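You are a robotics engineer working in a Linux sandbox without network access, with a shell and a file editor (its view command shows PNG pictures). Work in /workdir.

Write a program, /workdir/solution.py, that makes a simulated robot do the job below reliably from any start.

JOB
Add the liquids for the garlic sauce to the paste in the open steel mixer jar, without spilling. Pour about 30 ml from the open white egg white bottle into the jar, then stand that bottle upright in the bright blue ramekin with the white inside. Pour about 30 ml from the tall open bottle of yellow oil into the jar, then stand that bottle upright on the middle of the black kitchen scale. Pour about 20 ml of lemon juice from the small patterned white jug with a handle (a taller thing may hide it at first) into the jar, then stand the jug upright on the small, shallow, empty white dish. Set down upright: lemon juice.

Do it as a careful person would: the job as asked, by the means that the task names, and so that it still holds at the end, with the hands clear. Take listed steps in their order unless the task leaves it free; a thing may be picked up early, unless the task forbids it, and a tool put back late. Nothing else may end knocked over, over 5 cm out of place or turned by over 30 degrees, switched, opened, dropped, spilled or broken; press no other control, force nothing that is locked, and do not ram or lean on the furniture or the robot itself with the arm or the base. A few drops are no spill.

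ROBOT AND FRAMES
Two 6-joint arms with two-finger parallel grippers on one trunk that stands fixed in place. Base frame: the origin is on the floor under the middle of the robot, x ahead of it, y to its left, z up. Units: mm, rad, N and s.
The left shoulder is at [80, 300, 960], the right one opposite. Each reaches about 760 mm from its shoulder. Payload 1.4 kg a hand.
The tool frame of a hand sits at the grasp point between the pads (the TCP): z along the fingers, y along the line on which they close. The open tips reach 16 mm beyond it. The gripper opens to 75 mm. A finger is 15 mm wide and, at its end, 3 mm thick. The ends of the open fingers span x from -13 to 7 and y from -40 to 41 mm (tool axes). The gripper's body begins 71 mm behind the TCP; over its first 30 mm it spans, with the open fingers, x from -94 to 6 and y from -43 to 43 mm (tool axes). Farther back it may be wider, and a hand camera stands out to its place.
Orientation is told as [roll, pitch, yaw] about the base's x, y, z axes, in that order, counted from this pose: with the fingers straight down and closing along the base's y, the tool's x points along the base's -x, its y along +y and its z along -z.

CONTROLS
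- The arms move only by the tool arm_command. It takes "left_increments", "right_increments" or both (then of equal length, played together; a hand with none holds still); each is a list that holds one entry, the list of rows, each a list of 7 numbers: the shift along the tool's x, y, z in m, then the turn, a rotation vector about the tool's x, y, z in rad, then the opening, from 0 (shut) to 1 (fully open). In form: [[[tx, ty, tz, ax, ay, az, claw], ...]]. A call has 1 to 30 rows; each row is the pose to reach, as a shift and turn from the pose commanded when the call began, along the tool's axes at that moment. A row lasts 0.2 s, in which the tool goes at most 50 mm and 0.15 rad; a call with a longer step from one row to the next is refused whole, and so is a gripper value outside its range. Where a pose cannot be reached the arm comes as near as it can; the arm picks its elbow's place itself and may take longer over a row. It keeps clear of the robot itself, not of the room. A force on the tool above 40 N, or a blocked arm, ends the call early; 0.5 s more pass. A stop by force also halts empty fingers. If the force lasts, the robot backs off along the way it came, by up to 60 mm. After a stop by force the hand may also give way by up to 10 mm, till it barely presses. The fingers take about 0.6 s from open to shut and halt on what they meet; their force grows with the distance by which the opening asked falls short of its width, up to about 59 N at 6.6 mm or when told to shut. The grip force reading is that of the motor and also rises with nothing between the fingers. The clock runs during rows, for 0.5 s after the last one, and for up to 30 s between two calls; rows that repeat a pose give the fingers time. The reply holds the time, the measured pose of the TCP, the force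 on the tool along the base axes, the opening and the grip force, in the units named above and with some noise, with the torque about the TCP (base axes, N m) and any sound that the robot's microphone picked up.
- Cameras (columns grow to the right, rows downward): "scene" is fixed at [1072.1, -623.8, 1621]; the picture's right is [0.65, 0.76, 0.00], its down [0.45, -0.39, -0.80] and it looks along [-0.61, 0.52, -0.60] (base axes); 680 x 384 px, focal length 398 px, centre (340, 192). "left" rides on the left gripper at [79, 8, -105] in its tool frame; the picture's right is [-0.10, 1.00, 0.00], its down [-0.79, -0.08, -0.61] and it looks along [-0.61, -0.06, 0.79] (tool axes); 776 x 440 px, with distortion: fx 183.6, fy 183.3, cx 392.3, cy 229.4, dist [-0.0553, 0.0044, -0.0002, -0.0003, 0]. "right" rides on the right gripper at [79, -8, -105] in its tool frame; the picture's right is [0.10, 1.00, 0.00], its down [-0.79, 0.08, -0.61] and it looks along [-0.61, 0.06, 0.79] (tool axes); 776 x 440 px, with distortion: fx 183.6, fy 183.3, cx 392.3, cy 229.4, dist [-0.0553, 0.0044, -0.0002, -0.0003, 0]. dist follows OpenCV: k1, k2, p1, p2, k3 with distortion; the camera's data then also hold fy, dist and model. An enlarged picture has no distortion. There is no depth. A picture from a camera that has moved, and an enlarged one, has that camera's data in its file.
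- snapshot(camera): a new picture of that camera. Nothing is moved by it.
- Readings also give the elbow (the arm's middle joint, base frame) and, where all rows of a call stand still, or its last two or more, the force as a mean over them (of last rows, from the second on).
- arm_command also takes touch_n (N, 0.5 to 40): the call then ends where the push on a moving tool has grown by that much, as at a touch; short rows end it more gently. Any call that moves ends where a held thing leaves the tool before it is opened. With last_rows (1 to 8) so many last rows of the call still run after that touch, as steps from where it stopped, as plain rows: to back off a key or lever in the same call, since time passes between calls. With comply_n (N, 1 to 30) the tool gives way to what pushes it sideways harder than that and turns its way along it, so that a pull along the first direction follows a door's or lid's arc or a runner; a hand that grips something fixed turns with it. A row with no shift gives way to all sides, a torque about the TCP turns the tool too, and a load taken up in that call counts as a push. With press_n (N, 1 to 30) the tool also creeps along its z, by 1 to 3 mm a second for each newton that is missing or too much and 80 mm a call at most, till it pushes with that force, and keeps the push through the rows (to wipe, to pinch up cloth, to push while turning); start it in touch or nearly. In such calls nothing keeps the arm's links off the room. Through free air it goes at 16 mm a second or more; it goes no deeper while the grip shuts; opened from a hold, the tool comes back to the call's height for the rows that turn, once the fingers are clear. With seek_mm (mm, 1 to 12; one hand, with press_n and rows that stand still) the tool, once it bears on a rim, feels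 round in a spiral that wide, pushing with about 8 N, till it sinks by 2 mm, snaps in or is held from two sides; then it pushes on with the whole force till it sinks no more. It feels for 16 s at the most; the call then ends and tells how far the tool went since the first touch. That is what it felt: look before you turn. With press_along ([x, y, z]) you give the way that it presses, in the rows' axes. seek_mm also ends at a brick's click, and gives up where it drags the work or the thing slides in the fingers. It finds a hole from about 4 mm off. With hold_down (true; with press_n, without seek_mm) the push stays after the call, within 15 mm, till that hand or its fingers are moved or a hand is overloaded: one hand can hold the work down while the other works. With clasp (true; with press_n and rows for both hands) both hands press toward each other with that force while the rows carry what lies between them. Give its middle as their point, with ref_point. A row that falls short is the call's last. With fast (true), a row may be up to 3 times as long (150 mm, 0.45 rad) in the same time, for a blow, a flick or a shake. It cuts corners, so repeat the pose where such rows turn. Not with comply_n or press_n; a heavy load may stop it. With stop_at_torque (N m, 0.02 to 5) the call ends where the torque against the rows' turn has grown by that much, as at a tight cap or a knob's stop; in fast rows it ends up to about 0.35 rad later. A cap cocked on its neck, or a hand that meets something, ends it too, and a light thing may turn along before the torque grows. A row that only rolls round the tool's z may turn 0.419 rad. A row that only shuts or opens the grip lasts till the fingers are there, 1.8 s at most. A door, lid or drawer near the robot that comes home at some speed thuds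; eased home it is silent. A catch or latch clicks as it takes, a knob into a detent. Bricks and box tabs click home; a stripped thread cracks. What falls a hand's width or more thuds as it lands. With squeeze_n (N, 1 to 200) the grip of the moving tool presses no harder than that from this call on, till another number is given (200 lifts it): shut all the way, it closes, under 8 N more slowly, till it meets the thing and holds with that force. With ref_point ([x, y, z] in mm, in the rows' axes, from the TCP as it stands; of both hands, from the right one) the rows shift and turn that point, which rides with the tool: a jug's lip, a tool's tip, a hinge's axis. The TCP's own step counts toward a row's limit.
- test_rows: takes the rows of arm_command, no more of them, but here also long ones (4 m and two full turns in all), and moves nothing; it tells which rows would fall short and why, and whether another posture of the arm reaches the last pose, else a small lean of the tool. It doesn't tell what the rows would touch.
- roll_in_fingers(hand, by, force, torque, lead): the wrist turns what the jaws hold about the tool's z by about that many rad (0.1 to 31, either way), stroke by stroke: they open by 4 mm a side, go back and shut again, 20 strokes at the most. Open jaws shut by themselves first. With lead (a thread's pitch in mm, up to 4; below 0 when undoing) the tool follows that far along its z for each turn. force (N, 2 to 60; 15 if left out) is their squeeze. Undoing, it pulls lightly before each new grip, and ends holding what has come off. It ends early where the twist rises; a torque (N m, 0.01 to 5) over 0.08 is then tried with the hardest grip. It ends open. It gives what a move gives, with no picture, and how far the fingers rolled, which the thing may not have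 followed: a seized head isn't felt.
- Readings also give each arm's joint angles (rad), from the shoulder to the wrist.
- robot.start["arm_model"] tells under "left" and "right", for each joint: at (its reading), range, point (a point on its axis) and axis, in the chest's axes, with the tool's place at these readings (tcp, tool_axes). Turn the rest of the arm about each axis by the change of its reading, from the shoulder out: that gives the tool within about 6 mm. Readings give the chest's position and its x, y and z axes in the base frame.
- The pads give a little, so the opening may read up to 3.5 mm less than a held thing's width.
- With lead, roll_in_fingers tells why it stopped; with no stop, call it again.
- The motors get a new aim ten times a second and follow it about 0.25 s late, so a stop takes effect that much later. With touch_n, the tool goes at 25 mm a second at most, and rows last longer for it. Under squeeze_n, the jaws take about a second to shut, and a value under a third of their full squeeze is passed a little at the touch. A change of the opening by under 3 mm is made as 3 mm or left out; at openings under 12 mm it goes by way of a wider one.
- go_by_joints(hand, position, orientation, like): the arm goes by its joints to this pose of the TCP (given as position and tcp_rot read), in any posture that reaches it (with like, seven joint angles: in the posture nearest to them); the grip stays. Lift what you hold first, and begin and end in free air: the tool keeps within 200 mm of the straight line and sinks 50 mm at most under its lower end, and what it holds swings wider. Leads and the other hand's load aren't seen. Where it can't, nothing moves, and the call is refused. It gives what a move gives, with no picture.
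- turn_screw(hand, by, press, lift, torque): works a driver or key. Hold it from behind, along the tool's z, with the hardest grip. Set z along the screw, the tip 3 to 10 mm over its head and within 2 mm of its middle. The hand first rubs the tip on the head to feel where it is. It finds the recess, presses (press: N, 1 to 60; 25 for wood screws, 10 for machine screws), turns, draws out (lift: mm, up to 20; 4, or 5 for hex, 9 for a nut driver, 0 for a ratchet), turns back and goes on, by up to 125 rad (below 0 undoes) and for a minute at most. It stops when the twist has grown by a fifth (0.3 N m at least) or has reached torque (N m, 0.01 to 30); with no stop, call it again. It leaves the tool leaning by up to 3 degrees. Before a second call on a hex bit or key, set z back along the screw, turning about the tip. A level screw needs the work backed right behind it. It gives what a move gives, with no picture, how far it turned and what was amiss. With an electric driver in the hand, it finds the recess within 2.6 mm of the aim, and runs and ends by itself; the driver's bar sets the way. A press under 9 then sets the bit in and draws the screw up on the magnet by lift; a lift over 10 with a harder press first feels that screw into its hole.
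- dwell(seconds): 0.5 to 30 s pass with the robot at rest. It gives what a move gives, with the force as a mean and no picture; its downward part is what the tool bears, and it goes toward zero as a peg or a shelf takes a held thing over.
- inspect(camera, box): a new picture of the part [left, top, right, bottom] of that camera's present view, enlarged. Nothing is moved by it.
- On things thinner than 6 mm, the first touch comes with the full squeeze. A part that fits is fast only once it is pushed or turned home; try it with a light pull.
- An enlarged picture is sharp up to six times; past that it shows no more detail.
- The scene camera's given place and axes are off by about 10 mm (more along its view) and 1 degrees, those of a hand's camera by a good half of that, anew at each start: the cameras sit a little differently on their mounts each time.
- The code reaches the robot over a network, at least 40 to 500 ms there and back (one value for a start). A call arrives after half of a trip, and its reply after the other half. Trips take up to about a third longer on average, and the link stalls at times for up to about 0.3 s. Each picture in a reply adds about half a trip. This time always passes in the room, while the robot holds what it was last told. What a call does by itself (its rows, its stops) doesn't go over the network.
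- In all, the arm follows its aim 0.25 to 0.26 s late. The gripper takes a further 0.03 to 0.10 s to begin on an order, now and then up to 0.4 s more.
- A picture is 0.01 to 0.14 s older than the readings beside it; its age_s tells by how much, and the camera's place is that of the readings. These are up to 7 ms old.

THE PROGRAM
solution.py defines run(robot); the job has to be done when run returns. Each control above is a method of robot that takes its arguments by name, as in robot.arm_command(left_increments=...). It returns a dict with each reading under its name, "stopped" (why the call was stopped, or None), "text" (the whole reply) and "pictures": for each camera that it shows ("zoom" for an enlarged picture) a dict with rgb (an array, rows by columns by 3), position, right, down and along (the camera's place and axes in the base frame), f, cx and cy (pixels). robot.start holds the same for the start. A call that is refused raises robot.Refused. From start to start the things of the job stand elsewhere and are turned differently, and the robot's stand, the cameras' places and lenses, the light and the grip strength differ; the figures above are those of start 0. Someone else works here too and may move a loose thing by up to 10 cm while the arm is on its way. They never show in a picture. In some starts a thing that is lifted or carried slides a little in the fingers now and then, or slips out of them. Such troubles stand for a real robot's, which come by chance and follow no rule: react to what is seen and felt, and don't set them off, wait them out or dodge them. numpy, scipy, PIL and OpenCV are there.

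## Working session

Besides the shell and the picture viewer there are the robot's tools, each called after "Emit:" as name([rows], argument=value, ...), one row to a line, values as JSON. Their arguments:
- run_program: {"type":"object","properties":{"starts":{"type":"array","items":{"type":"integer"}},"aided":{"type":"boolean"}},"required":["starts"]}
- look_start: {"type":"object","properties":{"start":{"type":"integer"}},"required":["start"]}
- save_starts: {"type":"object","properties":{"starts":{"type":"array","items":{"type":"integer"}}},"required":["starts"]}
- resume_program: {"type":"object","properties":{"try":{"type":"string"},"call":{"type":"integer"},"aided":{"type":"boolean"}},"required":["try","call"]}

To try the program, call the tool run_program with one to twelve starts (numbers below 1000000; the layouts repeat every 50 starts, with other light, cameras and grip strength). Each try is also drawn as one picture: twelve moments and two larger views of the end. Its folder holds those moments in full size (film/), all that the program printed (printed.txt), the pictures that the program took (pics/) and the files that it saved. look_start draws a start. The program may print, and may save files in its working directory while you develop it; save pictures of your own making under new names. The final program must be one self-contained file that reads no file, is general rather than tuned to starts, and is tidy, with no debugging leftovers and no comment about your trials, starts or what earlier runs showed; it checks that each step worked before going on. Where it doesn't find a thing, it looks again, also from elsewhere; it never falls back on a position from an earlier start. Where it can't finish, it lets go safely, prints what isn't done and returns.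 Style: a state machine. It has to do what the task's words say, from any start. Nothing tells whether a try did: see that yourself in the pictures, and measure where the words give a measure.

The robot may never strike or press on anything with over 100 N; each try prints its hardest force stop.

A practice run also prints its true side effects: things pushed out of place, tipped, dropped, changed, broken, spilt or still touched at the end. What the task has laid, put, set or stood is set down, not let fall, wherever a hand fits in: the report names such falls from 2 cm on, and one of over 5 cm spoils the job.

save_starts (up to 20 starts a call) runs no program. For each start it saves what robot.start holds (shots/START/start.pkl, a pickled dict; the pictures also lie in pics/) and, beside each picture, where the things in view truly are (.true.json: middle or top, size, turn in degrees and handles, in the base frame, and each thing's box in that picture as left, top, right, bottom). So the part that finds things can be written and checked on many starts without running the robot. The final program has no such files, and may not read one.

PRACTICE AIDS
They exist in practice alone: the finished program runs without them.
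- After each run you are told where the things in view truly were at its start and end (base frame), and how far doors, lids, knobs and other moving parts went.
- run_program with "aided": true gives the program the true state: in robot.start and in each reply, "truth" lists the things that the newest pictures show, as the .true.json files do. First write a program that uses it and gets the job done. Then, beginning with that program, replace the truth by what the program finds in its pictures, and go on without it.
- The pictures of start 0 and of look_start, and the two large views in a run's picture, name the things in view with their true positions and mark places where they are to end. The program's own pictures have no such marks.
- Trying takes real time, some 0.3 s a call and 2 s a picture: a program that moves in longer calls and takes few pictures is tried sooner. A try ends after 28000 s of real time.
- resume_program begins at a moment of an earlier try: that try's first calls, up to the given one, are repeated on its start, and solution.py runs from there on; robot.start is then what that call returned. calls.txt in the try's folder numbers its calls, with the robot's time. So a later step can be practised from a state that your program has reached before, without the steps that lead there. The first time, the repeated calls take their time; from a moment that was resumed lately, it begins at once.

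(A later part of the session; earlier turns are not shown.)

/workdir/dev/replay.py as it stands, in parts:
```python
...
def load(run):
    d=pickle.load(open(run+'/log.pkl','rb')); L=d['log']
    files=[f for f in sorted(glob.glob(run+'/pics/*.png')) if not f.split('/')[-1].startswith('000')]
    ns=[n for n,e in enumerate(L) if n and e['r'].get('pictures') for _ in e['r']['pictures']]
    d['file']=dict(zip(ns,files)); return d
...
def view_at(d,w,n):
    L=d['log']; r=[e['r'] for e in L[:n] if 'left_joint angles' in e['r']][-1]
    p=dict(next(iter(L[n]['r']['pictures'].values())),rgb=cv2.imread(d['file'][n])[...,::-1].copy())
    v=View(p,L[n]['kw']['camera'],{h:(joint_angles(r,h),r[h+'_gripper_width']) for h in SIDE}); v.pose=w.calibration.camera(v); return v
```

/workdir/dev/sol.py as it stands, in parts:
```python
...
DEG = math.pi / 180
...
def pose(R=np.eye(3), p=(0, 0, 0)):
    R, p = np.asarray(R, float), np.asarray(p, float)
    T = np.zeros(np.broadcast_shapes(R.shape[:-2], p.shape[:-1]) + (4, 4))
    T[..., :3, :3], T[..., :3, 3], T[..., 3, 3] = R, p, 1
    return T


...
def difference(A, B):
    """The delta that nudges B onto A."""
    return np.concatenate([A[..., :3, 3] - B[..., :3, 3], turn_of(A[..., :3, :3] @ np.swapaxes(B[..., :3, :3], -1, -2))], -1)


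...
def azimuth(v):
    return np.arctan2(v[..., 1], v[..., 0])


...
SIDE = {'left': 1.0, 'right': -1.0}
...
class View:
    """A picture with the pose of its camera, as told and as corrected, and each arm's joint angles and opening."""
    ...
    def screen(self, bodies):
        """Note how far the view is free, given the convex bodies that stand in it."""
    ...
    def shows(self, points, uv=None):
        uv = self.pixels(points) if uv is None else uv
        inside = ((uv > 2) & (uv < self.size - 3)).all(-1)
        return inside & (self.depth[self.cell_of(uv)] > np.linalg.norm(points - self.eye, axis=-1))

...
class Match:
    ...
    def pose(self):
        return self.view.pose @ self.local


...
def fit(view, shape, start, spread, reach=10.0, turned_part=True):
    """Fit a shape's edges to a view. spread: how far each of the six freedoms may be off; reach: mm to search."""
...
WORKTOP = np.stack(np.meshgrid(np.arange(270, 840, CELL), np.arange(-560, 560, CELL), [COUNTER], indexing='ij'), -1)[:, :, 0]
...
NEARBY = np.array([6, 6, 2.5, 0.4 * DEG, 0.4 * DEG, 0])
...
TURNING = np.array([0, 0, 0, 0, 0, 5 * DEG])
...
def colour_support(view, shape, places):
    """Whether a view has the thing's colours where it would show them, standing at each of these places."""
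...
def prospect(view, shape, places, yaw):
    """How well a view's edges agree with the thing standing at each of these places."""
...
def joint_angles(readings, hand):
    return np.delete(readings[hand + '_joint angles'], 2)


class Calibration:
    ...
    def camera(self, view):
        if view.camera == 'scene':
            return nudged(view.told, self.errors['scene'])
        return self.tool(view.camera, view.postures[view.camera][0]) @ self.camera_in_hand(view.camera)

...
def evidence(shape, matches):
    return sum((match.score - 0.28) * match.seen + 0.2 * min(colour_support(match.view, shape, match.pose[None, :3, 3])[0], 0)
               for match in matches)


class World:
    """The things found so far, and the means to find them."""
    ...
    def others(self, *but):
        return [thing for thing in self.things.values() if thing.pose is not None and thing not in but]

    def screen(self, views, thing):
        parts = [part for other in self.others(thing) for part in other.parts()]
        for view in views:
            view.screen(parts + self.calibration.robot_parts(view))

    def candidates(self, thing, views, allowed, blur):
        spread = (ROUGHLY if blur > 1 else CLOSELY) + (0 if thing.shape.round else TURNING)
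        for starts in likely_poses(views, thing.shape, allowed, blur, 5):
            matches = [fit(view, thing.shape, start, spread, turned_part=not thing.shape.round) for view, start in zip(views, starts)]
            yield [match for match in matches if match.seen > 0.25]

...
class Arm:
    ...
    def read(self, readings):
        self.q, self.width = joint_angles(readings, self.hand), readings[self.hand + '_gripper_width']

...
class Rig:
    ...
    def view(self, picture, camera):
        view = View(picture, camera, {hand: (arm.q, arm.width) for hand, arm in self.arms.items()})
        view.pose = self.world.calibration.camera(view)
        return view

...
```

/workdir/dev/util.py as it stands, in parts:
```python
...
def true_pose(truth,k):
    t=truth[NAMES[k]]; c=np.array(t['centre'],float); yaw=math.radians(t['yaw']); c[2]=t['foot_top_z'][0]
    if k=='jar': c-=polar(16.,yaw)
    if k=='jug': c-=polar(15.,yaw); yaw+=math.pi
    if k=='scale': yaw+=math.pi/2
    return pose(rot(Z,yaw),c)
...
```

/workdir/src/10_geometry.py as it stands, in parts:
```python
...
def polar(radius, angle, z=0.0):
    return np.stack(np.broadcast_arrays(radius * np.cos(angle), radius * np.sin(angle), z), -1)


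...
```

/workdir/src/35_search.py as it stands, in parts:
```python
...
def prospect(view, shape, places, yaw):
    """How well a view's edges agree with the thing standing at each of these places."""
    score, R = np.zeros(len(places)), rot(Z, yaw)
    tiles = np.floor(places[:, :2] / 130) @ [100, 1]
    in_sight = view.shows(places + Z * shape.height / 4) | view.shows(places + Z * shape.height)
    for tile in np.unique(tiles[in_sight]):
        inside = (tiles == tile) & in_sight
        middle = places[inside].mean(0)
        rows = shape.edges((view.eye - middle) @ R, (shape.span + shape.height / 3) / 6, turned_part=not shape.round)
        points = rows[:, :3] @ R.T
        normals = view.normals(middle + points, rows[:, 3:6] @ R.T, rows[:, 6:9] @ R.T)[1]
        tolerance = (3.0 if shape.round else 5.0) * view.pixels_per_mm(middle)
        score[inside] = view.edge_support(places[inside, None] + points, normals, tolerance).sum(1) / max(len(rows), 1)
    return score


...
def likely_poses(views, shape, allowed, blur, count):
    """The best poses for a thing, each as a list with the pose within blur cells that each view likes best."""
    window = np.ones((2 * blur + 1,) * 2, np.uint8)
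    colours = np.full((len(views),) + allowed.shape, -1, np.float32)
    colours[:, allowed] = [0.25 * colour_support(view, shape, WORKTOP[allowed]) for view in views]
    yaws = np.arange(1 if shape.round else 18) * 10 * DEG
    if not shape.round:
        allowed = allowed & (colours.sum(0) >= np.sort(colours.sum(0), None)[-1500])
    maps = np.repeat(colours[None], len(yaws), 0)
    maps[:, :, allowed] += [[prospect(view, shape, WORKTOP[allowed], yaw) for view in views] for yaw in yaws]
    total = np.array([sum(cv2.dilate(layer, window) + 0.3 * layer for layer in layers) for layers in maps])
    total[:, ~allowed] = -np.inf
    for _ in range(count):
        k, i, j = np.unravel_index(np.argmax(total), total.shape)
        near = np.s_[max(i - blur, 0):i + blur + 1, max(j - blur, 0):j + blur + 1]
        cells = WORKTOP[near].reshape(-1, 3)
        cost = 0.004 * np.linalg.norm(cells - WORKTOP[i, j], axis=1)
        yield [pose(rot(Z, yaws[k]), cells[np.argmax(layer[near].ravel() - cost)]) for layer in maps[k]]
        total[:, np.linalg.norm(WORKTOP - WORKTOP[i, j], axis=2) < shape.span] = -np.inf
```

```bash
cd /workdir/dev; ls; cat replay.py; cat t_search.py; cat mont.py; cat build.py
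```

```text
__pycache__
build.py
cal.pkl
cal2.pkl
cal3.pkl
data.py
expt.py
final.py
harness.py
kin.py
manh.pkl
mont.py
replay.py
rig.py
run014.py
sol.py
t_cal.py
t_cal2.py
t_cal3.py
t_cal4.py
t_cal5.py
t_col.py
t_dose.py
t_fing.py
t_fing2.py
t_fit.py
t_gauge.py
t_gauge0.py
t_grip.py
t_held.py
t_log.py
t_manh.py
t_map.py
t_moved.py
t_plan.py
t_pour.py
t_prof.py
t_prof2.py
t_rect.py
t_res.py
t_sag.py
t_search.py
t_show.py
t_sides.py
t_slide.py
t_v.py
t_views.py
t_watch.py
t_z.py
util.py
views.py
weighed.py
"""Rebuild views of a logged run."""
from util import *
def load(run):
    d=pickle.load(open(run+'/log.pkl','rb')); L=d['log']
    files=[f for f in sorted(glob.glob(run+'/pics/*.png')) if not f.split('/')[-1].startswith('000')]
    ns=[n for n,e in enumerate(L) if n and e['r'].get('pictures') for _ in e['r']['pictures']]
    d['file']=dict(zip(ns,files)); return d
def world_of(d,n):
    L=d['log']; s=dict(L[0]['r']); s['pictures']={c:dict(p,rgb=np.zeros((8,8,3),np.uint8)) for c,p in s['pictures'].items()}
    w=World(s); w.calibration.errors=d['errors']; tr={}
    for e in L[:n+1]:
        for t in e['r'].get('truth') or []: tr[t['name']]=t
    for k,t in w.things.items():
        if NAMES[k] in tr: t.pose=true_pose(tr,k)
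    return w
def view_at(d,w,n):
    L=d['log']; r=[e['r'] for e in L[:n] if 'left_joint angles' in e['r']][-1]
    p=dict(next(iter(L[n]['r']['pictures'].values())),rgb=cv2.imread(d['file'][n])[...,::-1].copy())
    v=View(p,L[n]['kw']['camera'],{h:(joint_angles(r,h),r[h+'_gripper_width']) for h in SIDE}); v.pose=w.calibration.camera(v); return v
from t_views import *
for s in map(int,sys.argv[1:]):
    V,tr=views_of(s); W=World(load_shot(s)[0]); C=W.calibration; t=time.time()
    for v in V:
        if not v.zoom: C.take_bearings(v)
    C.adjust(V,[]); print(s,'bearings',round(time.time()-t,1),[(v.pose-v.true)[:3,3].round() for v in V if v.camera!='scene' and not v.zoom][:2])
    for n,k in enumerate(['jar','oil','egg','ramekin','scale','dish','jug']):
        t=time.time(); T=true_pose(tr,k); th=W.things[k]
        ok=W.find(th,V,2 if n<3 else 1); t1=time.time(); W.refine(th,V) if n>2 else 0; t2=time.time(); C.adjust(V,W.others())
        print('  ',k,ok,round(t1-t,1),round(t2-t1,1),round(time.time()-t2,1),' '.join(f'[{e:.2f} n{n_} {m:.2f} d{np.linalg.norm(p-T[:3,3]):.0f}]' for e,n_,m,p in th.debug))
    for th in W.others(): W.refine(th,V)
    C.adjust(V,W.others())
    E=np.array([difference(th.pose,true_pose(tr,th.name))[[0,1,5]] for th in W.others()]); m=np.median(E[:,:2],0)
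    print('   shift',m,' '.join(f'{th.name} {(e[:2]-m).round(1)} {e[2]/DEG*(th.name in "jar jug scale"):.0f}' for th,e in zip(W.others(),E)))
    print('   cams',np.array([(v.pose-v.true)[:3,3]-[*m,0] for v in V if v.camera!='scene' and not v.zoom]).round(1).tolist())
import sys, glob, numpy as np, cv2
def mont(files, cols=2, out='pics/a.png', scale=1.0, crop=None, label=True):
    ims=[cv2.imread(f) if isinstance(f,str) else f for f in files]
    if crop: ims=[i[crop[1]:crop[3],crop[0]:crop[2]] for i in ims]
    if scale!=1: ims=[cv2.resize(i,None,fx=scale,fy=scale,interpolation=cv2.INTER_AREA if scale<1 else cv2.INTER_CUBIC) for i in ims]
    H=max(i.shape[0] for i in ims); W=max(i.shape[1] for i in ims)
    rows=(len(ims)+cols-1)//cols
    M=np.zeros((rows*H,cols*W,3),np.uint8)
    for k,i in enumerate(ims):
        y,x=k//cols*H,k%cols*W
        M[y:y+i.shape[0],x:x+i.shape[1]]=i
        if label and isinstance(files[k],str): cv2.putText(M,files[k].split('/')[-1][:-4][:9],(x+2,y+12),0,0.4,(0,255,255),1)
    cv2.imwrite(out,M)
if __name__=='__main__':
    run=sorted(glob.glob(f'runs/{sys.argv[1]}*'))[-1]
    ids=[]
    for a in sys.argv[2].split(','):
        if '-' in a:
            p=a.split('-'); ids+=range(int(p[0]),int(p[1])+1,int(p[2]) if len(p)>2 else 1)
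        else: ids.append(int(a))
    files=[f for i in ids for f in sorted(glob.glob(f'{run}/pics/{i:03d}_*.png'))]
    mont(files,int(sys.argv[3]) if len(sys.argv)>3 else 2,scale=float(sys.argv[4]) if len(sys.argv)>4 else 1,crop=eval(sys.argv[5]) if len(sys.argv)>5 else None)
import glob,sys,re
src=''.join(open(f).read() for f in sorted(glob.glob('/workdir/src/*.py'))).rstrip()+'\n'
open('/workdir/dev/sol.py','w').write(src)
lines=[l for l in src.split('\n') if not l.endswith('# dev') and 'self.note(' not in l]
clean='\n'.join(lines)
clean=re.sub(r'\n{3,}(    )',r'\n\n\1',clean); clean=re.sub(r'\n{4,}','\n\n\n',clean)
open('/workdir/dev/final.py','w').write(clean)
if len(sys.argv)>1: open('/workdir/solution.py','w').write(clean)
```

```bash
cd /workdir; cat src/30_vision.py; grep -h "find scale" runs/0{17,18,19,20,21,22,23}*/notes.txt runs/0{17,18,19}*/printed.txt 2>/dev/null | grep -E "^ *(1[0-9]|2[0-2]) " | cut -c1-110
```

```text
# ---------------------------------------------------------------- pictures

def remap(image, uv):
    flat = uv.reshape(len(uv), -1, 2).astype(np.float32)
    values = cv2.remap(image, flat, None, cv2.INTER_LINEAR, borderMode=cv2.BORDER_REPLICATE)
    return values.reshape(uv.shape[:-1] + image.shape[2:])


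def blurred(image, sigma):
    return cv2.GaussianBlur(image, (0, 0), sigma)


class View:
    """A picture with the pose of its camera, as told and as corrected, and each arm's joint angles and opening."""

    def __init__(self, picture, camera, postures):
        self.camera, self.postures, self.rgb = camera, postures, np.asarray(picture['rgb'])
        self.level, self.fingers, self.age = None, None, picture.get('age_s', 0.0)
        self.focal = np.array([picture['f'], picture.get('fy') or picture['f']], float)
        self.centre = np.array([picture['cx'], picture['cy']], float)
        self.dist = picture.get('dist')
        axes = np.array([picture['right'], picture['down'], picture['along']]).T
        self.pose = self.told = pose(turn(turn_of(axes)), picture['position'])
        self.size = np.array(self.rgb.shape[1::-1])
        red, green, blue = np.moveaxis(np.log(self.rgb.astype(np.float32) + 24), -1, 0)
        self.tones = np.dstack([(red + green + blue) / 3, red - green, (red + green) / 2 - blue])
        self.kept = {}
        self.screen([])

    @property
    def eye(self):
        return self.pose[:3, 3]

    def distortion(self, x, y):
        k1, k2, p1, p2, k3 = self.dist
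        r2 = x * x + y * y
        gain = r2 * (k1 + r2 * (k2 + r2 * k3))
        return np.stack([x * gain + 2 * p1 * x * y + p2 * (r2 + 2 * x * x),
                         y * gain + 2 * p2 * x * y + p1 * (r2 + 2 * y * y)], -1)

    def pixels_of_local(self, local):
        xy = np.clip(local[..., :2] / np.maximum(local[..., 2:], 1.0), -6, 6)
        if self.dist is not None:
            xy = xy + self.distortion(xy[..., 0], xy[..., 1])
        return self.centre + self.focal * xy

    def pixels(self, points):
        return self.pixels_of_local((points - self.eye) @ self.pose[:3, :3])

    def rays(self, uv):
        """Unit rays through pixels, in the camera's axes."""
        xy = seen = (uv - self.centre) / self.focal
        for _ in range(0 if self.dist is None else 20):
            xy = seen - self.distortion(xy[..., 0], xy[..., 1])
        return unit(np.concatenate([xy, np.ones_like(xy[..., :1])], -1))

    def pixels_per_mm(self, point):
        across = np.linalg.svd((point - self.eye)[None])[2][1:]
        return max(0.1, np.linalg.norm(self.pixels(point + across) - self.pixels(point), axis=1).mean())

    def screen(self, bodies):
        """Note how far the view is free, given the convex bodies that stand in it."""
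        self.depth = np.full(self.rgb.shape[:2], np.inf, np.float32)
        bodies = [(points - self.eye) @ self.pose[:3, :3] for points in bodies]
        for distance, local in sorted(((np.linalg.norm(b.mean(0)), b) for b in bodies), key=lambda pair: -pair[0]):
            ahead = local[local[:, 2] > 0.3 * np.linalg.norm(local, axis=1)]
            if len(ahead) > 2:
                cv2.fillConvexPoly(self.depth, cv2.convexHull(self.pixels_of_local(ahead).astype(np.int32)), float(distance))

    def cell_of(self, uv):
        column, row = np.moveaxis(np.clip(uv + 0.5, 0, self.size - 1).astype(int), -1, 0)
        return row, column

    def shows(self, points, uv=None):
        uv = self.pixels(points) if uv is None else uv
        inside = ((uv > 2) & (uv < self.size - 3)).all(-1)
        return inside & (self.depth[self.cell_of(uv)] > np.linalg.norm(points - self.eye, axis=-1))

    def sample(self, uv, sigma):
        """The tones at these pixels, smoothed."""
        flat, margin = uv.reshape(-1, 2), 3 * sigma + 2
        low = np.clip(flat.min(0) - margin, 0, self.size - 2).astype(int)
        high = np.clip(flat.max(0) + margin, low + 2, self.size).astype(int)
        return remap(blurred(self.tones[low[1]:high[1], low[0]:high[0]], sigma), uv - low)

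    def edge_map(self, tolerance, stride):
        """How clearly an edge of each of eight directions passes each pixel, over what clutter would give, in percent."""
        soft = blurred(self.tones, max(0.7, tolerance / 3)) * np.float32([1, 1.3, 1.3])
        gx, gy = (cv2.Sobel(soft, -1, dx, 1 - dx, scale=0.125) for dx in (1, 0))
        xx, yy, xy = (np.einsum('ijk,ijk->ij', a, b) for a, b in ((gx, gx), (gy, gy), (gx, gy)))
        size, angle = np.sqrt(np.hypot(xx - yy, 2 * xy)), np.arctan2(2 * xy, xx - yy) / 2
        grid = np.dstack(np.meshgrid(*(np.arange(n, dtype=np.float32) for n in self.size)))
        step = np.dstack([np.cos(angle), np.sin(angle)])
        crest = (size >= remap(size, grid + step)) & (size > remap(size, grid - step))
        strength = crest * size ** 2 / (size ** 2 + np.float32(0.014) ** 2)
        layers = []
        for k in range(8):
            layer = strength * np.exp(5 * (np.cos(2 * angle - np.float32(k * math.pi / 4)) - 1))
            near = np.minimum(blurred(layer, tolerance) * (2.5 * tolerance), 1)
            layers.append((near - 0.7 * cv2.blur(near, (int(9 * tolerance),) * 2))[::stride, ::stride])
        return (100 * np.dstack(layers) - 8).astype(np.int8)

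    def edge_support(self, points, normals, tolerance):
        grade = int(np.clip(round(math.log(tolerance / 1.3, 1.7)), 0, 3))
        stride = max(grade, 1)
        if grade not in self.kept:
            self.kept[grade] = self.edge_map(1.3 * 1.7 ** grade, stride)
        uv, layer = self.pixels(points), np.round(azimuth(normals) * 8 / math.pi).astype(int) % 8
        row, column = self.cell_of(uv + (stride - 1) / 2)
        return self.kept[grade][row // stride, column // stride, layer] * self.shows(points, uv) / 100

    def normals(self, points, directions, inwards):
        """The pixels of edge points and the unit normals there, pointing to the cue's side."""
        uv = self.pixels(points)
        tangent = self.pixels(points + 0.5 * directions) - uv
        normal = unit(np.stack([-tangent[..., 1], tangent[..., 0]], -1))
        flip = ((self.pixels(points + 0.5 * inwards) - uv) * normal).sum(-1, keepdims=True) < 0
        return uv, np.where(flip, -normal, normal)


def level_with_room(view, reach):
    """The camera's true axes, as the room's straight lines tell them, and their information matrix."""
    grey = (np.sqrt(cv2.cvtColor(view.rgb, cv2.COLOR_RGB2GRAY) / 255.0) * 255).astype(np.uint8)
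    found = cv2.createLineSegmentDetector(cv2.LSD_REFINE_STD, 0.8, 0.6, 1.0).detect(grey)[0]
    lines = np.zeros((0, 2, 2)) if found is None else found.reshape(-1, 2, 2).astype(float)
    lines = lines[(np.linalg.norm(lines[:, 0] - lines[:, 1], axis=1) > 12) & np.isinf(view.depth[view.cell_of(lines.mean(1))])]
    length = np.linalg.norm(lines[:, 0] - lines[:, 1], axis=1)
    ends = view.rays(lines) @ view.pose[:3, :3].T
    planes = unit(np.cross(ends[:, 0], ends[:, 1]))
    noise = (0.004 + 0.35 / length)[:, None] * np.sqrt(np.maximum(1 - unit(ends.sum(1)) ** 2, 0.02))
    steps = np.arange(-reach, reach + 1e-6, 1.1 * DEG)
    trials = turn(np.stack(np.meshgrid(steps, steps, steps), -1).reshape(-1, 3)).astype(np.float32)
    misfit = (planes.astype(np.float32) @ trials.transpose(0, 2, 1)) ** 2 / (noise ** 2 + 0.008 ** 2).astype(np.float32)
    R = trials[np.argmax(np.exp(-0.5 * misfit.min(2)) @ length)].astype(float)
    for k in range(12):
        turned, spread = planes @ R.T, np.hypot(noise, 0.008 * 0.6 ** k)
        axis = np.abs(turned / spread).argmin(1)
        spread = spread[np.arange(len(axis)), axis]
        error = turned[np.arange(len(axis)), axis] / spread
        slope = np.cross(turned, np.eye(3)[axis]) / spread[:, None]
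        weighted = slope.T * np.exp(-0.5 * (error / 1.5) ** 2)
        information = weighted @ slope + np.eye(3) / 0.1 ** 2
        R = turn(-np.linalg.solve(information, weighted @ error)) @ R
    return turn(turn_of(R)) @ view.pose[:3, :3], information


# ---------------------------------------------------------------- fitting shapes to pictures

WINDOW = 9


def edge_peaks(view, uv, normals, cues, widths, spacing):
    """Strength and place (in steps of spacing) of the edges met along each normal."""
    margin = 4
    steps = np.arange(-WINDOW - margin - 1, WINDOW + margin + 2)
    tangents = normals[:, ::-1] * [1, -1]
    grid = (uv[:, None, None] + spacing * (steps[:, None, None] * normals[:, None, None]
                                           + np.array([-1.5, 0, 1.5])[:, None] * tangents[:, None, None]))
    samples = view.sample(grid, max(0.6, 0.5 * spacing))
    profile, middle = samples.mean(2), np.arange(margin, len(steps) - margin)
    change = profile[:, middle + 1] - profile[:, middle - 1]
    edge = np.where(cues.any(1)[:, None], (change * cues[:, None]).sum(2), np.linalg.norm(change, axis=2))
    gap = np.clip(np.round(widths / spacing + 1), 2, margin).astype(int)[:, None]
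    tone, rows = (profile * cues[:, None]).sum(2), np.arange(len(uv))[:, None]
    before, after = tone[:, middle] - tone[rows, middle - gap], tone[:, middle] - tone[rows, middle + gap]
    line = np.where(np.minimum(before, after) > -0.3 * np.maximum(before, after), (before + after) / 2, 0)
    response = np.maximum(np.where(widths[:, None] > 0, line, edge), 0)
    lengthwise = np.linalg.norm(samples[:, middle, 2] - samples[:, middle, 0], axis=2)
    strength = response ** 2 / (response ** 2 + 1.5 * lengthwise ** 2 + 0.03 ** 2)
    strength *= 0.7 + 0.3 * response / np.maximum(response.max(1, keepdims=True), 1e-6)
    low, mid, high = response[:, :-2], response[:, 1:-1], response[:, 2:]
    place = np.arange(-WINDOW, WINDOW + 1) + np.clip((high - low) / np.maximum(4 * mid - 2 * low - 2 * high, 1e-6), -0.5, 0.5)
    return strength[:, 1:-1] * ((mid >= low) & (mid > high)), place


def weight_of(information, slack):
    """The matrix that scales an error to standard deviations, allowing for some slack besides."""
    slack = np.asarray(slack, float)
    size, axes = np.linalg.eigh(information * np.outer(slack, slack))
    size = np.maximum(size, 0)
    return np.sqrt(size / (1 + size))[:, None] * axes.T / slack


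class Match:
    """A shape fitted to one view: its pose, how well its edges agree, the share in sight, and its information."""

    def __init__(self, view, found, score=0.0, seen=0.0, information=np.zeros((6, 6))):
        self.view, self.score, self.seen = view, score, seen
        self.local = inv(view.pose) @ found
        self.weight = weight_of(information, [1.5, 1.5, 1.5, 0.5 * DEG, 0.5 * DEG, 2 * DEG])

    @property
    def pose(self):
        return self.view.pose @ self.local


def best_shift(strength, slopes, prior):
    """The step, over a grid of the three best told directions, that lays most edges on peaks."""
    whiten = np.linalg.cholesky(np.linalg.inv(prior))
    _, size, axes = np.linalg.svd(slopes @ whiten, full_matrices=False)
    size = size[:3] / math.sqrt(len(slopes))
    counts = np.minimum(np.round(2.5 * size / 0.7), [9, 9, 4])
    grid = np.stack(np.meshgrid(*[np.arange(-n, n + 1) * 0.7 / s for n, s in zip(counts, size)]), -1).reshape(-1, 3)
    trials = grid @ axes[:3] @ whiten.T
    wide = np.pad(strength, ((0, 0), (2, 2)))
    wide = np.maximum(wide, 0.75 * np.maximum(np.roll(wide, 1, 1), np.roll(wide, -1, 1)))
    index = np.clip(np.round(trials @ slopes.T).astype(int) + WINDOW + 2, 0, wide.shape[1] - 1)
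    return trials[np.argmax(wide[np.arange(len(slopes)), index].mean(1) - 0.008 * (grid ** 2).sum(1))]


def fit(view, shape, start, spread, reach=10.0, turned_part=True):
    """Fit a shape's edges to a view. spread: how far each of the six freedoms may be off; reach: mm to search."""
    prior = np.diag(1 / np.maximum(spread, 1e-4) ** 2)
    scale = view.pixels_per_mm(apply(start, [0, 0, shape.height / 2]))
    finest = max(1.0, 0.55 * scale)
    T = start
    for level, spacing in enumerate(np.geomspace(max(finest, reach * scale / (WINDOW - 2)), finest, 3)):
        rows = shape.edges(apply(inv(T), view.eye), max(2.5, 3.0 / scale), turned_part=turned_part)
        points = apply(T, rows[:, :3])
        uv, normals = view.normals(points, rows[:, 3:6] @ T[:3, :3].T, rows[:, 6:9] @ T[:3, :3].T)
        keep = view.shows(points, uv)
        if keep.sum() < 12:
            return Match(view, start)
        rows, points, uv, normals = rows[keep], points[keep], uv[keep], normals[keep]
        strength, place = edge_peaks(view, uv, normals, rows[:, 9:12], rows[:, 12] * scale, spacing)
        slopes = np.stack([((view.pixels(points + 0.1 * axis) - uv) * normals).sum(1) for axis in (X, Y, Z)], 1) * 10 / spacing
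        slopes = np.c_[slopes, np.cross(points - T[:3, 3], slopes)]
        step = best_shift(strength, slopes, prior) if level == 0 else np.zeros(6)
        noise = max(2.0, math.sqrt(len(rows) / 25))
        for sigma in 1.8, 1.4, 1.1, 0.9, 0.9:
            error = place - (slopes @ step)[:, None]
            weights = strength * np.exp(-0.5 * (error / sigma) ** 2)
            pick = np.arange(len(rows)), weights.argmax(1)
            weighted = slopes.T * weights[pick] / (0.4 * noise) ** 2
            information = weighted @ slopes
            step = step + np.linalg.solve(information + prior, weighted @ error[pick] - prior @ (difference(T, start) + step))
        T = nudged(T, step)
    return Match(view, T, weights[pick].mean(), keep.mean(), information)


 20 find scale 4.58 [0.71 0.65 0.78 0.79 0.86 0.85 0.79 0.85 0.86 0.87 0.84]
 20 find scale 4.42 [0.86 0.61 0.71 0.80 0.85 0.86 0.87 0.79 0.82 0.79 0.93 0.90]
 20 find scale 4.77 [0.84 0.70 0.82 0.84 0.90 0.80 0.80 0.84 0.84 0.96 0.98 0.95]
 20 find scale 3.93 [0.85 0.70 0.80 0.84 0.93 0.81 0.95 0.88 0.79 0.96 0.95]
 20 find scale 4.36 [0.74 0.61 0.79 0.81 0.87 0.84 0.79 0.83 0.87 0.90 0.82]
 20 find scale 4.19 [0.86 0.56 0.72 0.79 0.85 0.85 0.87 0.79 0.81 0.83 0.93 0.84]
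 20 find scale 3.50 [0.91 0.74 0.82 0.89 0.91 0.90 0.93 0.76 0.93 0.91]
 20 find scale 3.61 [0.86 0.69 0.79 0.86 0.93 0.81 0.95 0.88 0.76 0.96]
 20 find scale 4.36 [0.73 0.63 0.78 0.81 0.86 0.84 0.79 0.85 0.88 0.90 0.81]
 20 find scale 2.85 [0.85 0.71 0.79 0.96 0.97 0.82 0.98 0.95]
 20 find scale 4.10 [0.80 0.69 0.81 0.87 0.91 0.87 0.85 0.94 0.90 0.93 0.86]
 20 find scale 3.60 [0.86 0.69 0.79 0.86 0.93 0.81 0.94 0.87 0.79 0.95]
 20 find scale 4.18 [0.84 0.56 0.72 0.81 0.85 0.85 0.87 0.79 0.81 0.79 0.91 0.84]
 20 find scale 3.34 [0.85 0.64 0.77 0.87 0.92 0.93 0.88 0.82 0.96 0.94]
 20 find scale 2.78 [0.92 0.73 0.82 0.96 0.97 0.83 0.98]
 20 find scale 2.31 [0.87 0.75 0.82 0.87 0.93 0.92]
 20 find scale 4.50 [0.86 0.68 0.82 0.78 0.82 0.84 0.78 0.78 0.86 0.91 0.85]
 20 find scale 3.87 [0.87 0.72 0.80 0.87 0.91 0.86 0.92 0.85 0.92 0.91]
 20 find scale 4.54 [0.87 0.67 0.78 0.82 0.86 0.86 0.78 0.85 0.87 0.93 0.90]
 20 find scale 4.05 [0.86 0.70 0.86 0.89 0.89 0.85 0.94 0.87 0.95 0.93]
 20 find scale 4.48 [0.86 0.66 0.84 0.79 0.85 0.79 0.80 0.84 0.75 0.94 0.82]
 20 find scale 3.88 [0.87 0.73 0.80 0.88 0.91 0.86 0.93 0.87 0.93 0.90]
 20 find scale 3.41 [0.85 0.66 0.78 0.88 0.92 0.93 0.88 0.83 0.95 0.94]
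 20 find scale 3.44 [0.75 0.73 0.81 0.89 0.90 0.76 0.94 0.93 0.90 0.83]
 20 find scale 0.60 [0.54 0.31 0.33 0.41 0.41 0.48 0.33 0.23]
 20 find scale 4.38 [0.74 0.64 0.78 0.78 0.86 0.80 0.80 0.80 0.83 0.90 0.92 0.83]
 20 find scale 4.04 [0.87 0.70 0.86 0.89 0.89 0.85 0.93 0.87 0.95 0.94]
 20 find scale 4.00 [0.85 0.62 0.78 0.91 0.89 0.73 0.94 0.91 0.81 0.95 0.94]
```

```bash
cd /workdir/dev; cat util.py | head -50; cat > t_survey.py <<'E'
"""Replay the survey of logged runs."""
from replay import *
import time
def survey_views(run):
    d=load(run); L=d['log']; s=dict(L[0]['r'])
    s['pictures']={c:dict(p,rgb=cv2.imread(f'{run}/pics/000_{c}.png')[...,::-1].copy()) for c,p in s['pictures'].items()}
    w=World(s); first=View(s['pictures']['scene'],'scene',{h:(joint_angles(s,h),s[h+'_gripper_width']) for h in SIDE}); first.pose=w.calibration.camera(first)
    V=[first]+[view_at(d,w,n) for n in sorted(d['file']) if n<=20]
    tr={}
    for e in L[:21]:
        for t in e['r'].get('truth') or []: tr[t['name']]=t
    return d,w,V,tr
if __name__=='__main__':
  for run in sys.argv[1:]:
    d,w,V,tr=survey_views('../runs/'+run); w.calibration.errors=d['errors']
    for v in V: v.pose=w.calibration.camera(v)
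    for k in ('jar','oil','egg','ramekin'): w.things[k].pose=true_pose(tr,k)
    th=w.things['scale']; T=true_pose(tr,'scale'); w.screen(V,th)
    allowed=np.ones(WORKTOP.shape[:2],bool)
    for o in w.others(th): allowed&=np.linalg.norm(WORKTOP[...,:2]-o.pose[:2,3],axis=2)>0.7*(o.shape.span+th.shape.span)
    t=time.time()
    for ms in w.candidates(th,V,allowed,1):
        print(round(evidence(th.shape,ms),2),difference(ms[0].pose,T)[[0,1,5]]/[1,1,DEG] if ms else None)
    print(time.time()-t)
    col=sum(0.25*colour_support(v,th.shape,WORKTOP.reshape(-1,3)) for v in V).reshape(WORKTOP.shape[:2])
    i,j=np.unravel_index(np.argmin(np.linalg.norm(WORKTOP-T[:3,3],axis=2)),col.shape)
    print('colour at truth',col[i,j],'rank',(col[allowed]>col[i,j]).sum())
    print([round(fit(v,th.shape,T,NEARBY+TURNING).score,2) for v in V])
    print([round(colour_support(v,th.shape,T[None,:3,3])[0],2) for v in V])
    cv2.imwrite('../pics/b.png',cv2.resize(np.clip(col*80+128,0,255).astype(np.uint8)[::-1,::-1],None,fx=4,fy=4,interpolation=0))
E
python3 t_survey.py 023_start101; cd ..; python3 dev/mont.py 023_start101 3-12 3 0.55
```

```text
from sol import *
from data import *
from mont import mont
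import time
np.set_printoptions(precision=2, suppress=True, linewidth=170)
NAMES={'egg':'egg white bottle','oil':'oil bottle','jug':'lemon juice jug','jar':'steel mixer jar','ramekin':'ramekin','dish':'dip dish','scale':'kitchen scale'}
def true_pose(truth,k):
    t=truth[NAMES[k]]; c=np.array(t['centre'],float); yaw=math.radians(t['yaw']); c[2]=t['foot_top_z'][0]
    if k=='jar': c-=polar(16.,yaw)
    if k=='jug': c-=polar(15.,yaw); yaw+=math.pi
    if k=='scale': yaw+=math.pi/2
    return pose(rot(Z,yaw),c)
def draw(view,items,scale=1,crop=None,step=2.5):
    im=view.rgb[...,::-1].copy()
    if crop is not None: x0,y0,x1,y1=crop; im=im[y0:y1,x0:x1]
    else: x0=y0=0
    im=cv2.resize(im,None,fx=scale,fy=scale,interpolation=cv2.INTER_CUBIC)
    for shape,T,*col in items:
        rows=shape.edges(apply(inv(T),view.eye),step); uv=view.pixels(apply(T,rows[:,:3]))
        for p in (uv-[x0,y0]+0.5)*scale-0.5:
            if np.abs(p).max()<5000: cv2.circle(im,tuple(np.round(p*4).astype(int)),4,col[0] if col else (0,0,255),-1,cv2.LINE_AA,2)
    return im
def closeup(view,shape,T,size=420,step=3,extra=()):
    rows=shape.edges(apply(inv(T),view.eye),3); uv=view.pixels(apply(T,rows[:,:3]))
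    c=(uv.min(0)+uv.max(0))/2; r=(uv.max(0)-uv.min(0)).max()*0.58+3
    x0,y0=np.maximum(c-r,0).astype(int); x1,y1=np.minimum(c+r,view.size).astype(int)
    if x1<=x0+2 or y1<=y0+2: return np.zeros((size,size,3),np.uint8)
    im=draw(view,[(shape,T),*extra],size/(2*r+1),(x0,y0,x1,y1),step)
    return im if view.camera=='scene' else im[::-1,::-1].copy()Traceback (most recent call last):
  File "/workdir/dev/t_survey.py", line 14, in <module>
    for run in sys.argv[1:]:
               ^^^
NameError: name 'sys' is not defined. Did you forget to import 'sys'?
```

View /workdir/pics/a.png

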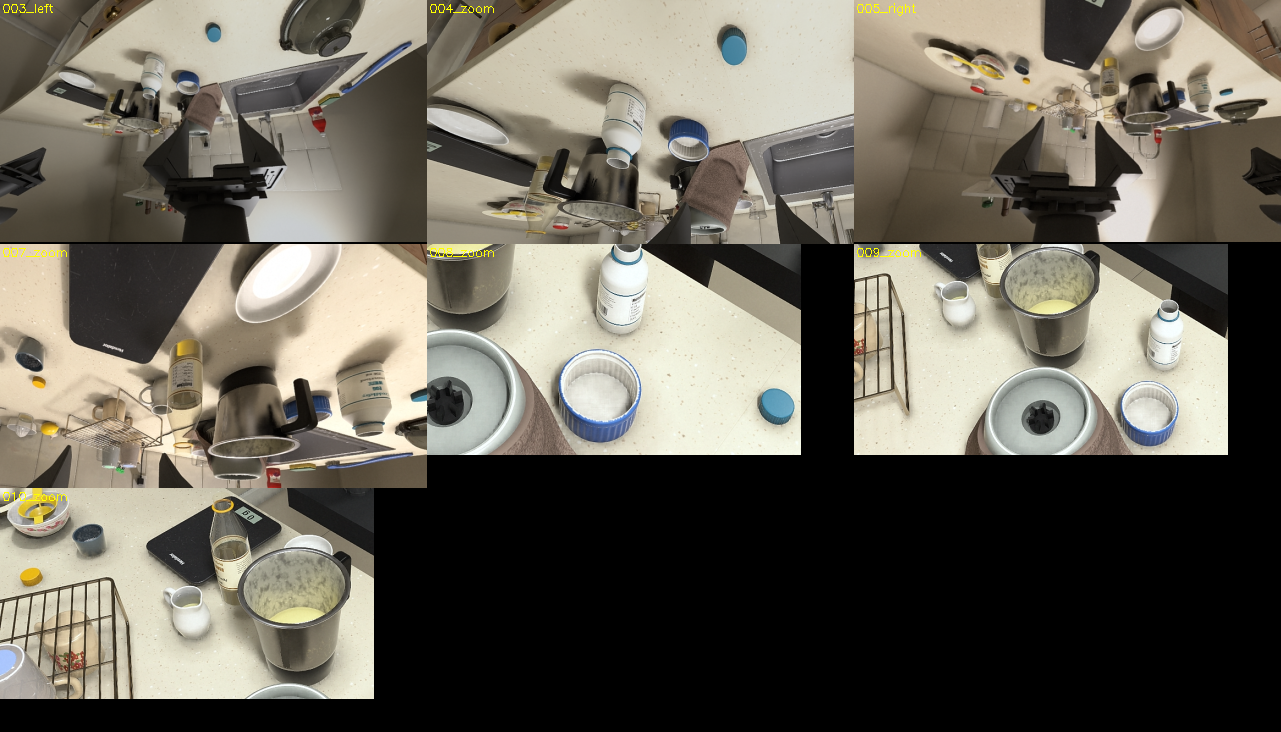

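```bash
cd /workdir/dev; sed -i 's/^import time$/import time,sys/' t_survey.py; python3 t_survey.py 023_start101
```

```text
0.6 [30.03 32.15 89.84]
-0.86 [219.75 451.59  91.67]
0.27 [-69.27   8.98  -1.7 ]
-1.13 [340.2  453.21 141.58]
-0.29 [260.58 896.87  -0.31]
5.580789089202881
colour at truth 0.6058028596651158 rank 271
[np.float64(0.86), np.float64(0.77), np.float64(0.83), np.float64(0.97), np.float64(0.97), 0.0, np.float64(0.8), np.float64(0.85), 0.0, 0.0, np.float64(0.98), np.float64(0.96), np.float64(0.87), 0.0, np.float64(0.98), np.float64(0.97)]
[np.float64(0.0), np.float64(0.59), np.float64(0.65), np.float64(0.44), np.float64(0.28), np.float64(0.0), np.float64(0.0), np.float64(0.0), np.float64(0.0), np.float64(0.0), np.float64(0.38), np.float64(0.0), np.float64(0.0), np.float64(0.0), np.float64(0.0), np.float64(0.0)]
```

```bash
cd /workdir/dev; cat > /tmp/t1.py <<'E'
import sys; sys.path.insert(0,'/workdir/dev')
from t_survey import *
d,w,V,tr=survey_views('../runs/023_start101'); w.calibration.errors=d['errors']
for v in V: v.pose=w.calibration.camera(v)
for k in ('jar','oil','egg','ramekin'): w.things[k].pose=true_pose(tr,k)
th=w.things['scale']; T=true_pose(tr,'scale'); w.screen(V,th)
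print(T[:3,3],azimuth(T[:3,0])/DEG,w.things['oil'].pose[:3,3])
P=T[:3,3]+np.array([[4,4,0],[34,36,0]])
for yaw in (azimuth(T[:3,0]),azimuth(T[:3,0])+math.pi,azimuth(T[:3,0])+5*DEG,azimuth(T[:3,0])+math.pi/2,azimuth(T[:3,0])-math.pi/2):
    r=np.array([prospect(v,th.shape,P,yaw) for v in V]); print(round(yaw/DEG),r.sum(0),r[:,0])
print(sum(0.25*colour_support(v,th.shape,P) for v in V))
E
python3 /tmp/t1.py
```

```text
[ 430. -350.  900.] 0.0 [ 493. -206.  900.]
0 [ 1.25 -0.1 ] [0.   0.32 0.21 0.3  0.27 0.   0.   0.   0.   0.   0.15 0.   0.   0.   0.   0.  ]
180 [ 1.14 -0.06] [0.   0.25 0.16 0.28 0.27 0.   0.   0.   0.   0.   0.17 0.   0.   0.   0.   0.  ]
5 [ 1.   -0.08] [0.   0.25 0.18 0.22 0.21 0.   0.   0.   0.   0.   0.15 0.   0.   0.   0.   0.  ]
90 [0.06 0.47] [ 0.    0.06  0.07 -0.04 -0.04  0.    0.    0.    0.    0.   -0.    0.    0.    0.    0.    0.  ]
-90 [0.01 0.46] [ 0.    0.06  0.08 -0.06 -0.06  0.    0.    0.    0.    0.   -0.01  0.    0.    0.    0.    0.  ]
[0.62 0.83]
```

```bash
cd /workdir/dev; cat >> /tmp/t1.py <<'E'
allowed=np.ones(WORKTOP.shape[:2],bool)
for o in w.others(th): allowed&=np.linalg.norm(WORKTOP[...,:2]-o.pose[:2,3],axis=2)>0.7*(o.shape.span+th.shape.span)
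shape=th.shape
colours = np.full((len(V),) + allowed.shape, -1, np.float32)
colours[:, allowed] = [0.25 * colour_support(view, shape, WORKTOP[allowed]) for view in V]
i,j=np.unravel_index(np.argmin(np.linalg.norm(WORKTOP-P[0],axis=2)),allowed.shape)
print(allowed[i,j],colours.sum(0)[i,j],np.sort(colours.sum(0), None)[-1500])
al=allowed & (colours.sum(0) >= np.sort(colours.sum(0), None)[-1500])
m=np.zeros(al.shape); m[al]=sum(prospect(v,shape,WORKTOP[al],0.) for v in V)
print(m[i-3:i+4,j-3:j+4]); print(colours.sum(0)[i-3:i+4,j-3:j+4])
print([ (v.camera,v.focal[0]) for v in V])
E
python3 /tmp/t1.py | tail -17
```

```text
[0.62 0.83]
True 0.5921206 0.0031558312
[[ 0.12  0.4   0.63  0.66  0.3   0.2   0.21]
 [ 0.16  0.47  0.81  0.78  0.39  0.24  0.23]
 [ 0.27  0.64  0.97  0.92  0.51  0.34  0.29]
 [ 0.47  0.84  1.2   1.15  0.72  0.53  0.51]
 [ 0.5   0.71  1.02  0.94  0.51  0.29  0.28]
 [ 0.1   0.53  0.74  0.68  0.25  0.06  0.03]
 [-0.1   0.33  0.78  0.85  0.14 -0.01 -0.04]]
[[0.51 0.52 0.54 0.61 0.61 0.64 0.64]
 [0.51 0.51 0.58 0.64 0.64 0.64 0.64]
 [0.57 0.56 0.59 0.61 0.63 0.63 0.66]
 [0.64 0.62 0.61 0.59 0.66 0.68 0.68]
 [0.75 0.69 0.66 0.67 0.66 0.68 0.72]
 [0.88 0.89 0.7  0.69 0.75 0.72 0.74]
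 [0.87 0.91 0.97 0.85 0.85 0.79 0.74]]
[('scene', np.float64(455.4)), ('left', np.float64(183.6)), ('left', np.float64(317.2)), ('right', np.float64(183.6)), ('right', np.float64(315.8)), ('scene', np.float64(1330.7)), ('scene', np.float64(932.1)), ('scene', np.float64(1057.2)), ('left', np.float64(183.6)), ('left', np.float64(315.4)), ('right', np.float64(183.6)), ('right', np.float64(314.0)), ('left', np.float64(183.6)), ('left', np.float64(316.7)), ('right', np.float64(183.6)), ('right', np.float64(316.3))]
```

```bash
cd /workdir/dev; cat >> /tmp/t1.py <<'E'
yaws=np.arange(18)*10*DEG; window=np.ones((3,3),np.uint8)
maps = np.repeat(colours[None], len(yaws), 0)
maps[:, :, al] += [[prospect(view, shape, WORKTOP[al], yaw) for view in V] for yaw in yaws]
total = np.array([sum(cv2.dilate(layer, window) + 0.3 * layer for layer in layers) for layers in maps])
total[:, ~al] = -np.inf
k,a,b=np.unravel_index(np.argmax(total), total.shape); print('best',k,WORKTOP[a,b],total[k,a,b],'truth',total[0,i,j])
print(maps[k,:,a,b],'\n',np.array([cv2.dilate(l,window)[a,b] for l in maps[k]]),'\n',colours[:,a,b])
print(maps[0,:,i,j],'\n',np.array([cv2.dilate(l,window)[i,j] for l in maps[0]]),'\n',colours[:,i,j])
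E
python3 /tmp/t1.py | tail -7
```

```text
best 9 [ 468. -320.  900.] 2.871493 truth 2.4468136
[0.28 0.3  0.26 0.24 0.19 0.   0.14 0.23 0.   0.   0.19 0.06 0.   0.   0.   0.  ] 
 [0.29 0.3  0.3  0.3  0.25 0.   0.16 0.26 0.03 0.03 0.24 0.12 0.   0.   0.   0.01] 
 [0.16 0.16 0.16 0.14 0.09 0.   0.09 0.12 0.   0.   0.16 0.07 0.   0.   0.   0.  ]
[0.   0.48 0.36 0.37 0.32 0.   0.   0.   0.   0.   0.21 0.   0.   0.   0.   0.  ] 
 [0.03 0.48 0.36 0.4  0.34 0.   0.   0.02 0.   0.   0.25 0.04 0.   0.   0.   0.  ] 
 [0.   0.15 0.16 0.11 0.08 0.   0.   0.   0.   0.   0.09 0.   0.   0.   0.   0.  ]
```

```bash
cd /workdir; python3 - <<'E'
p='src/35_search.py'; s=open(p).read()
s=s.replace("""    in_sight = view.shows(places + Z * shape.height / 4) | view.shows(places + Z * shape.height)
""","""    probes = np.vstack([Z * shape.height, polar(0.6 * shape.span, np.arange(4) * math.pi / 2, shape.height / 4)])
    in_sight = view.shows(places[:, None] + probes).any(1)
""")
s=s.replace("""        total[:, np.linalg.norm(WORKTOP - WORKTOP[i, j], axis=2) < shape.span] = -np.inf
""","""        alike = np.cos(2 * (yaws - yaws[k])) > 0
        total[alike[:, None, None] & (np.linalg.norm(WORKTOP - WORKTOP[i, j], axis=2) < shape.span)] = -np.inf
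""")
open(p,'w').write(s)
E
python3 dev/build.py; cd dev; python3 t_survey.py 023_start101 | head -6; cat ../src/10_geometry.py | head -60
```

```text
2.73 [4.48 5.78 0.15]
0.74 [28.77 29.26 89.93]
-0.91 [243.98 433.81   2.18]
-0.86 [219.75 451.59  91.67]
0.1 [ 45.74 901.75  -0.76]
6.653473615646362
import itertools
import math
from dataclasses import dataclass

import cv2
import numpy as np
from scipy.ndimage import median_filter
from scipy.optimize import least_squares
from scipy.spatial import cKDTree
from scipy.spatial.transform import Rotation

# ---------------------------------------------------------------- geometry (mm, rad)

X, Y, Z = np.eye(3)
DEG = math.pi / 180
COUNTER = 900.0


def unit(v):
    return v / np.maximum(np.linalg.norm(v, axis=-1, keepdims=True), 1e-9)


def rot(axis, angle):
    """Rotation matrices about one axis, for any array of angles."""
    cross = np.cross(np.eye(3), axis)
    angle = np.asarray(angle, float)[..., None, None]
    return np.eye(3) + np.sin(angle) * cross + (1 - np.cos(angle)) * (cross @ cross)


def turn(vector):
    return Rotation.from_rotvec(vector).as_matrix()


def turn_of(matrix):
    return Rotation.from_matrix(matrix).as_rotvec()


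def pose(R=np.eye(3), p=(0, 0, 0)):
    R, p = np.asarray(R, float), np.asarray(p, float)
    T = np.zeros(np.broadcast_shapes(R.shape[:-2], p.shape[:-1]) + (4, 4))
    T[..., :3, :3], T[..., :3, 3], T[..., 3, 3] = R, p, 1
    return T


def shift(*p):
    return pose(p=p if len(p) == 3 else p[0])


def inv(T):
    back = np.swapaxes(T[..., :3, :3], -1, -2)
    return pose(back, -(back @ T[..., :3, 3:])[..., 0])


def apply(T, points):
    points = np.asarray(points, float)
    return points @ np.swapaxes(T[..., :3, :3], -1, -2) + (T[..., None, :3, 3] if points.ndim > 1 else T[..., :3, 3])


def nudged(T, delta):
    """T shifted by delta[:3] and turned about its origin by delta[3:], both in base axes."""
```

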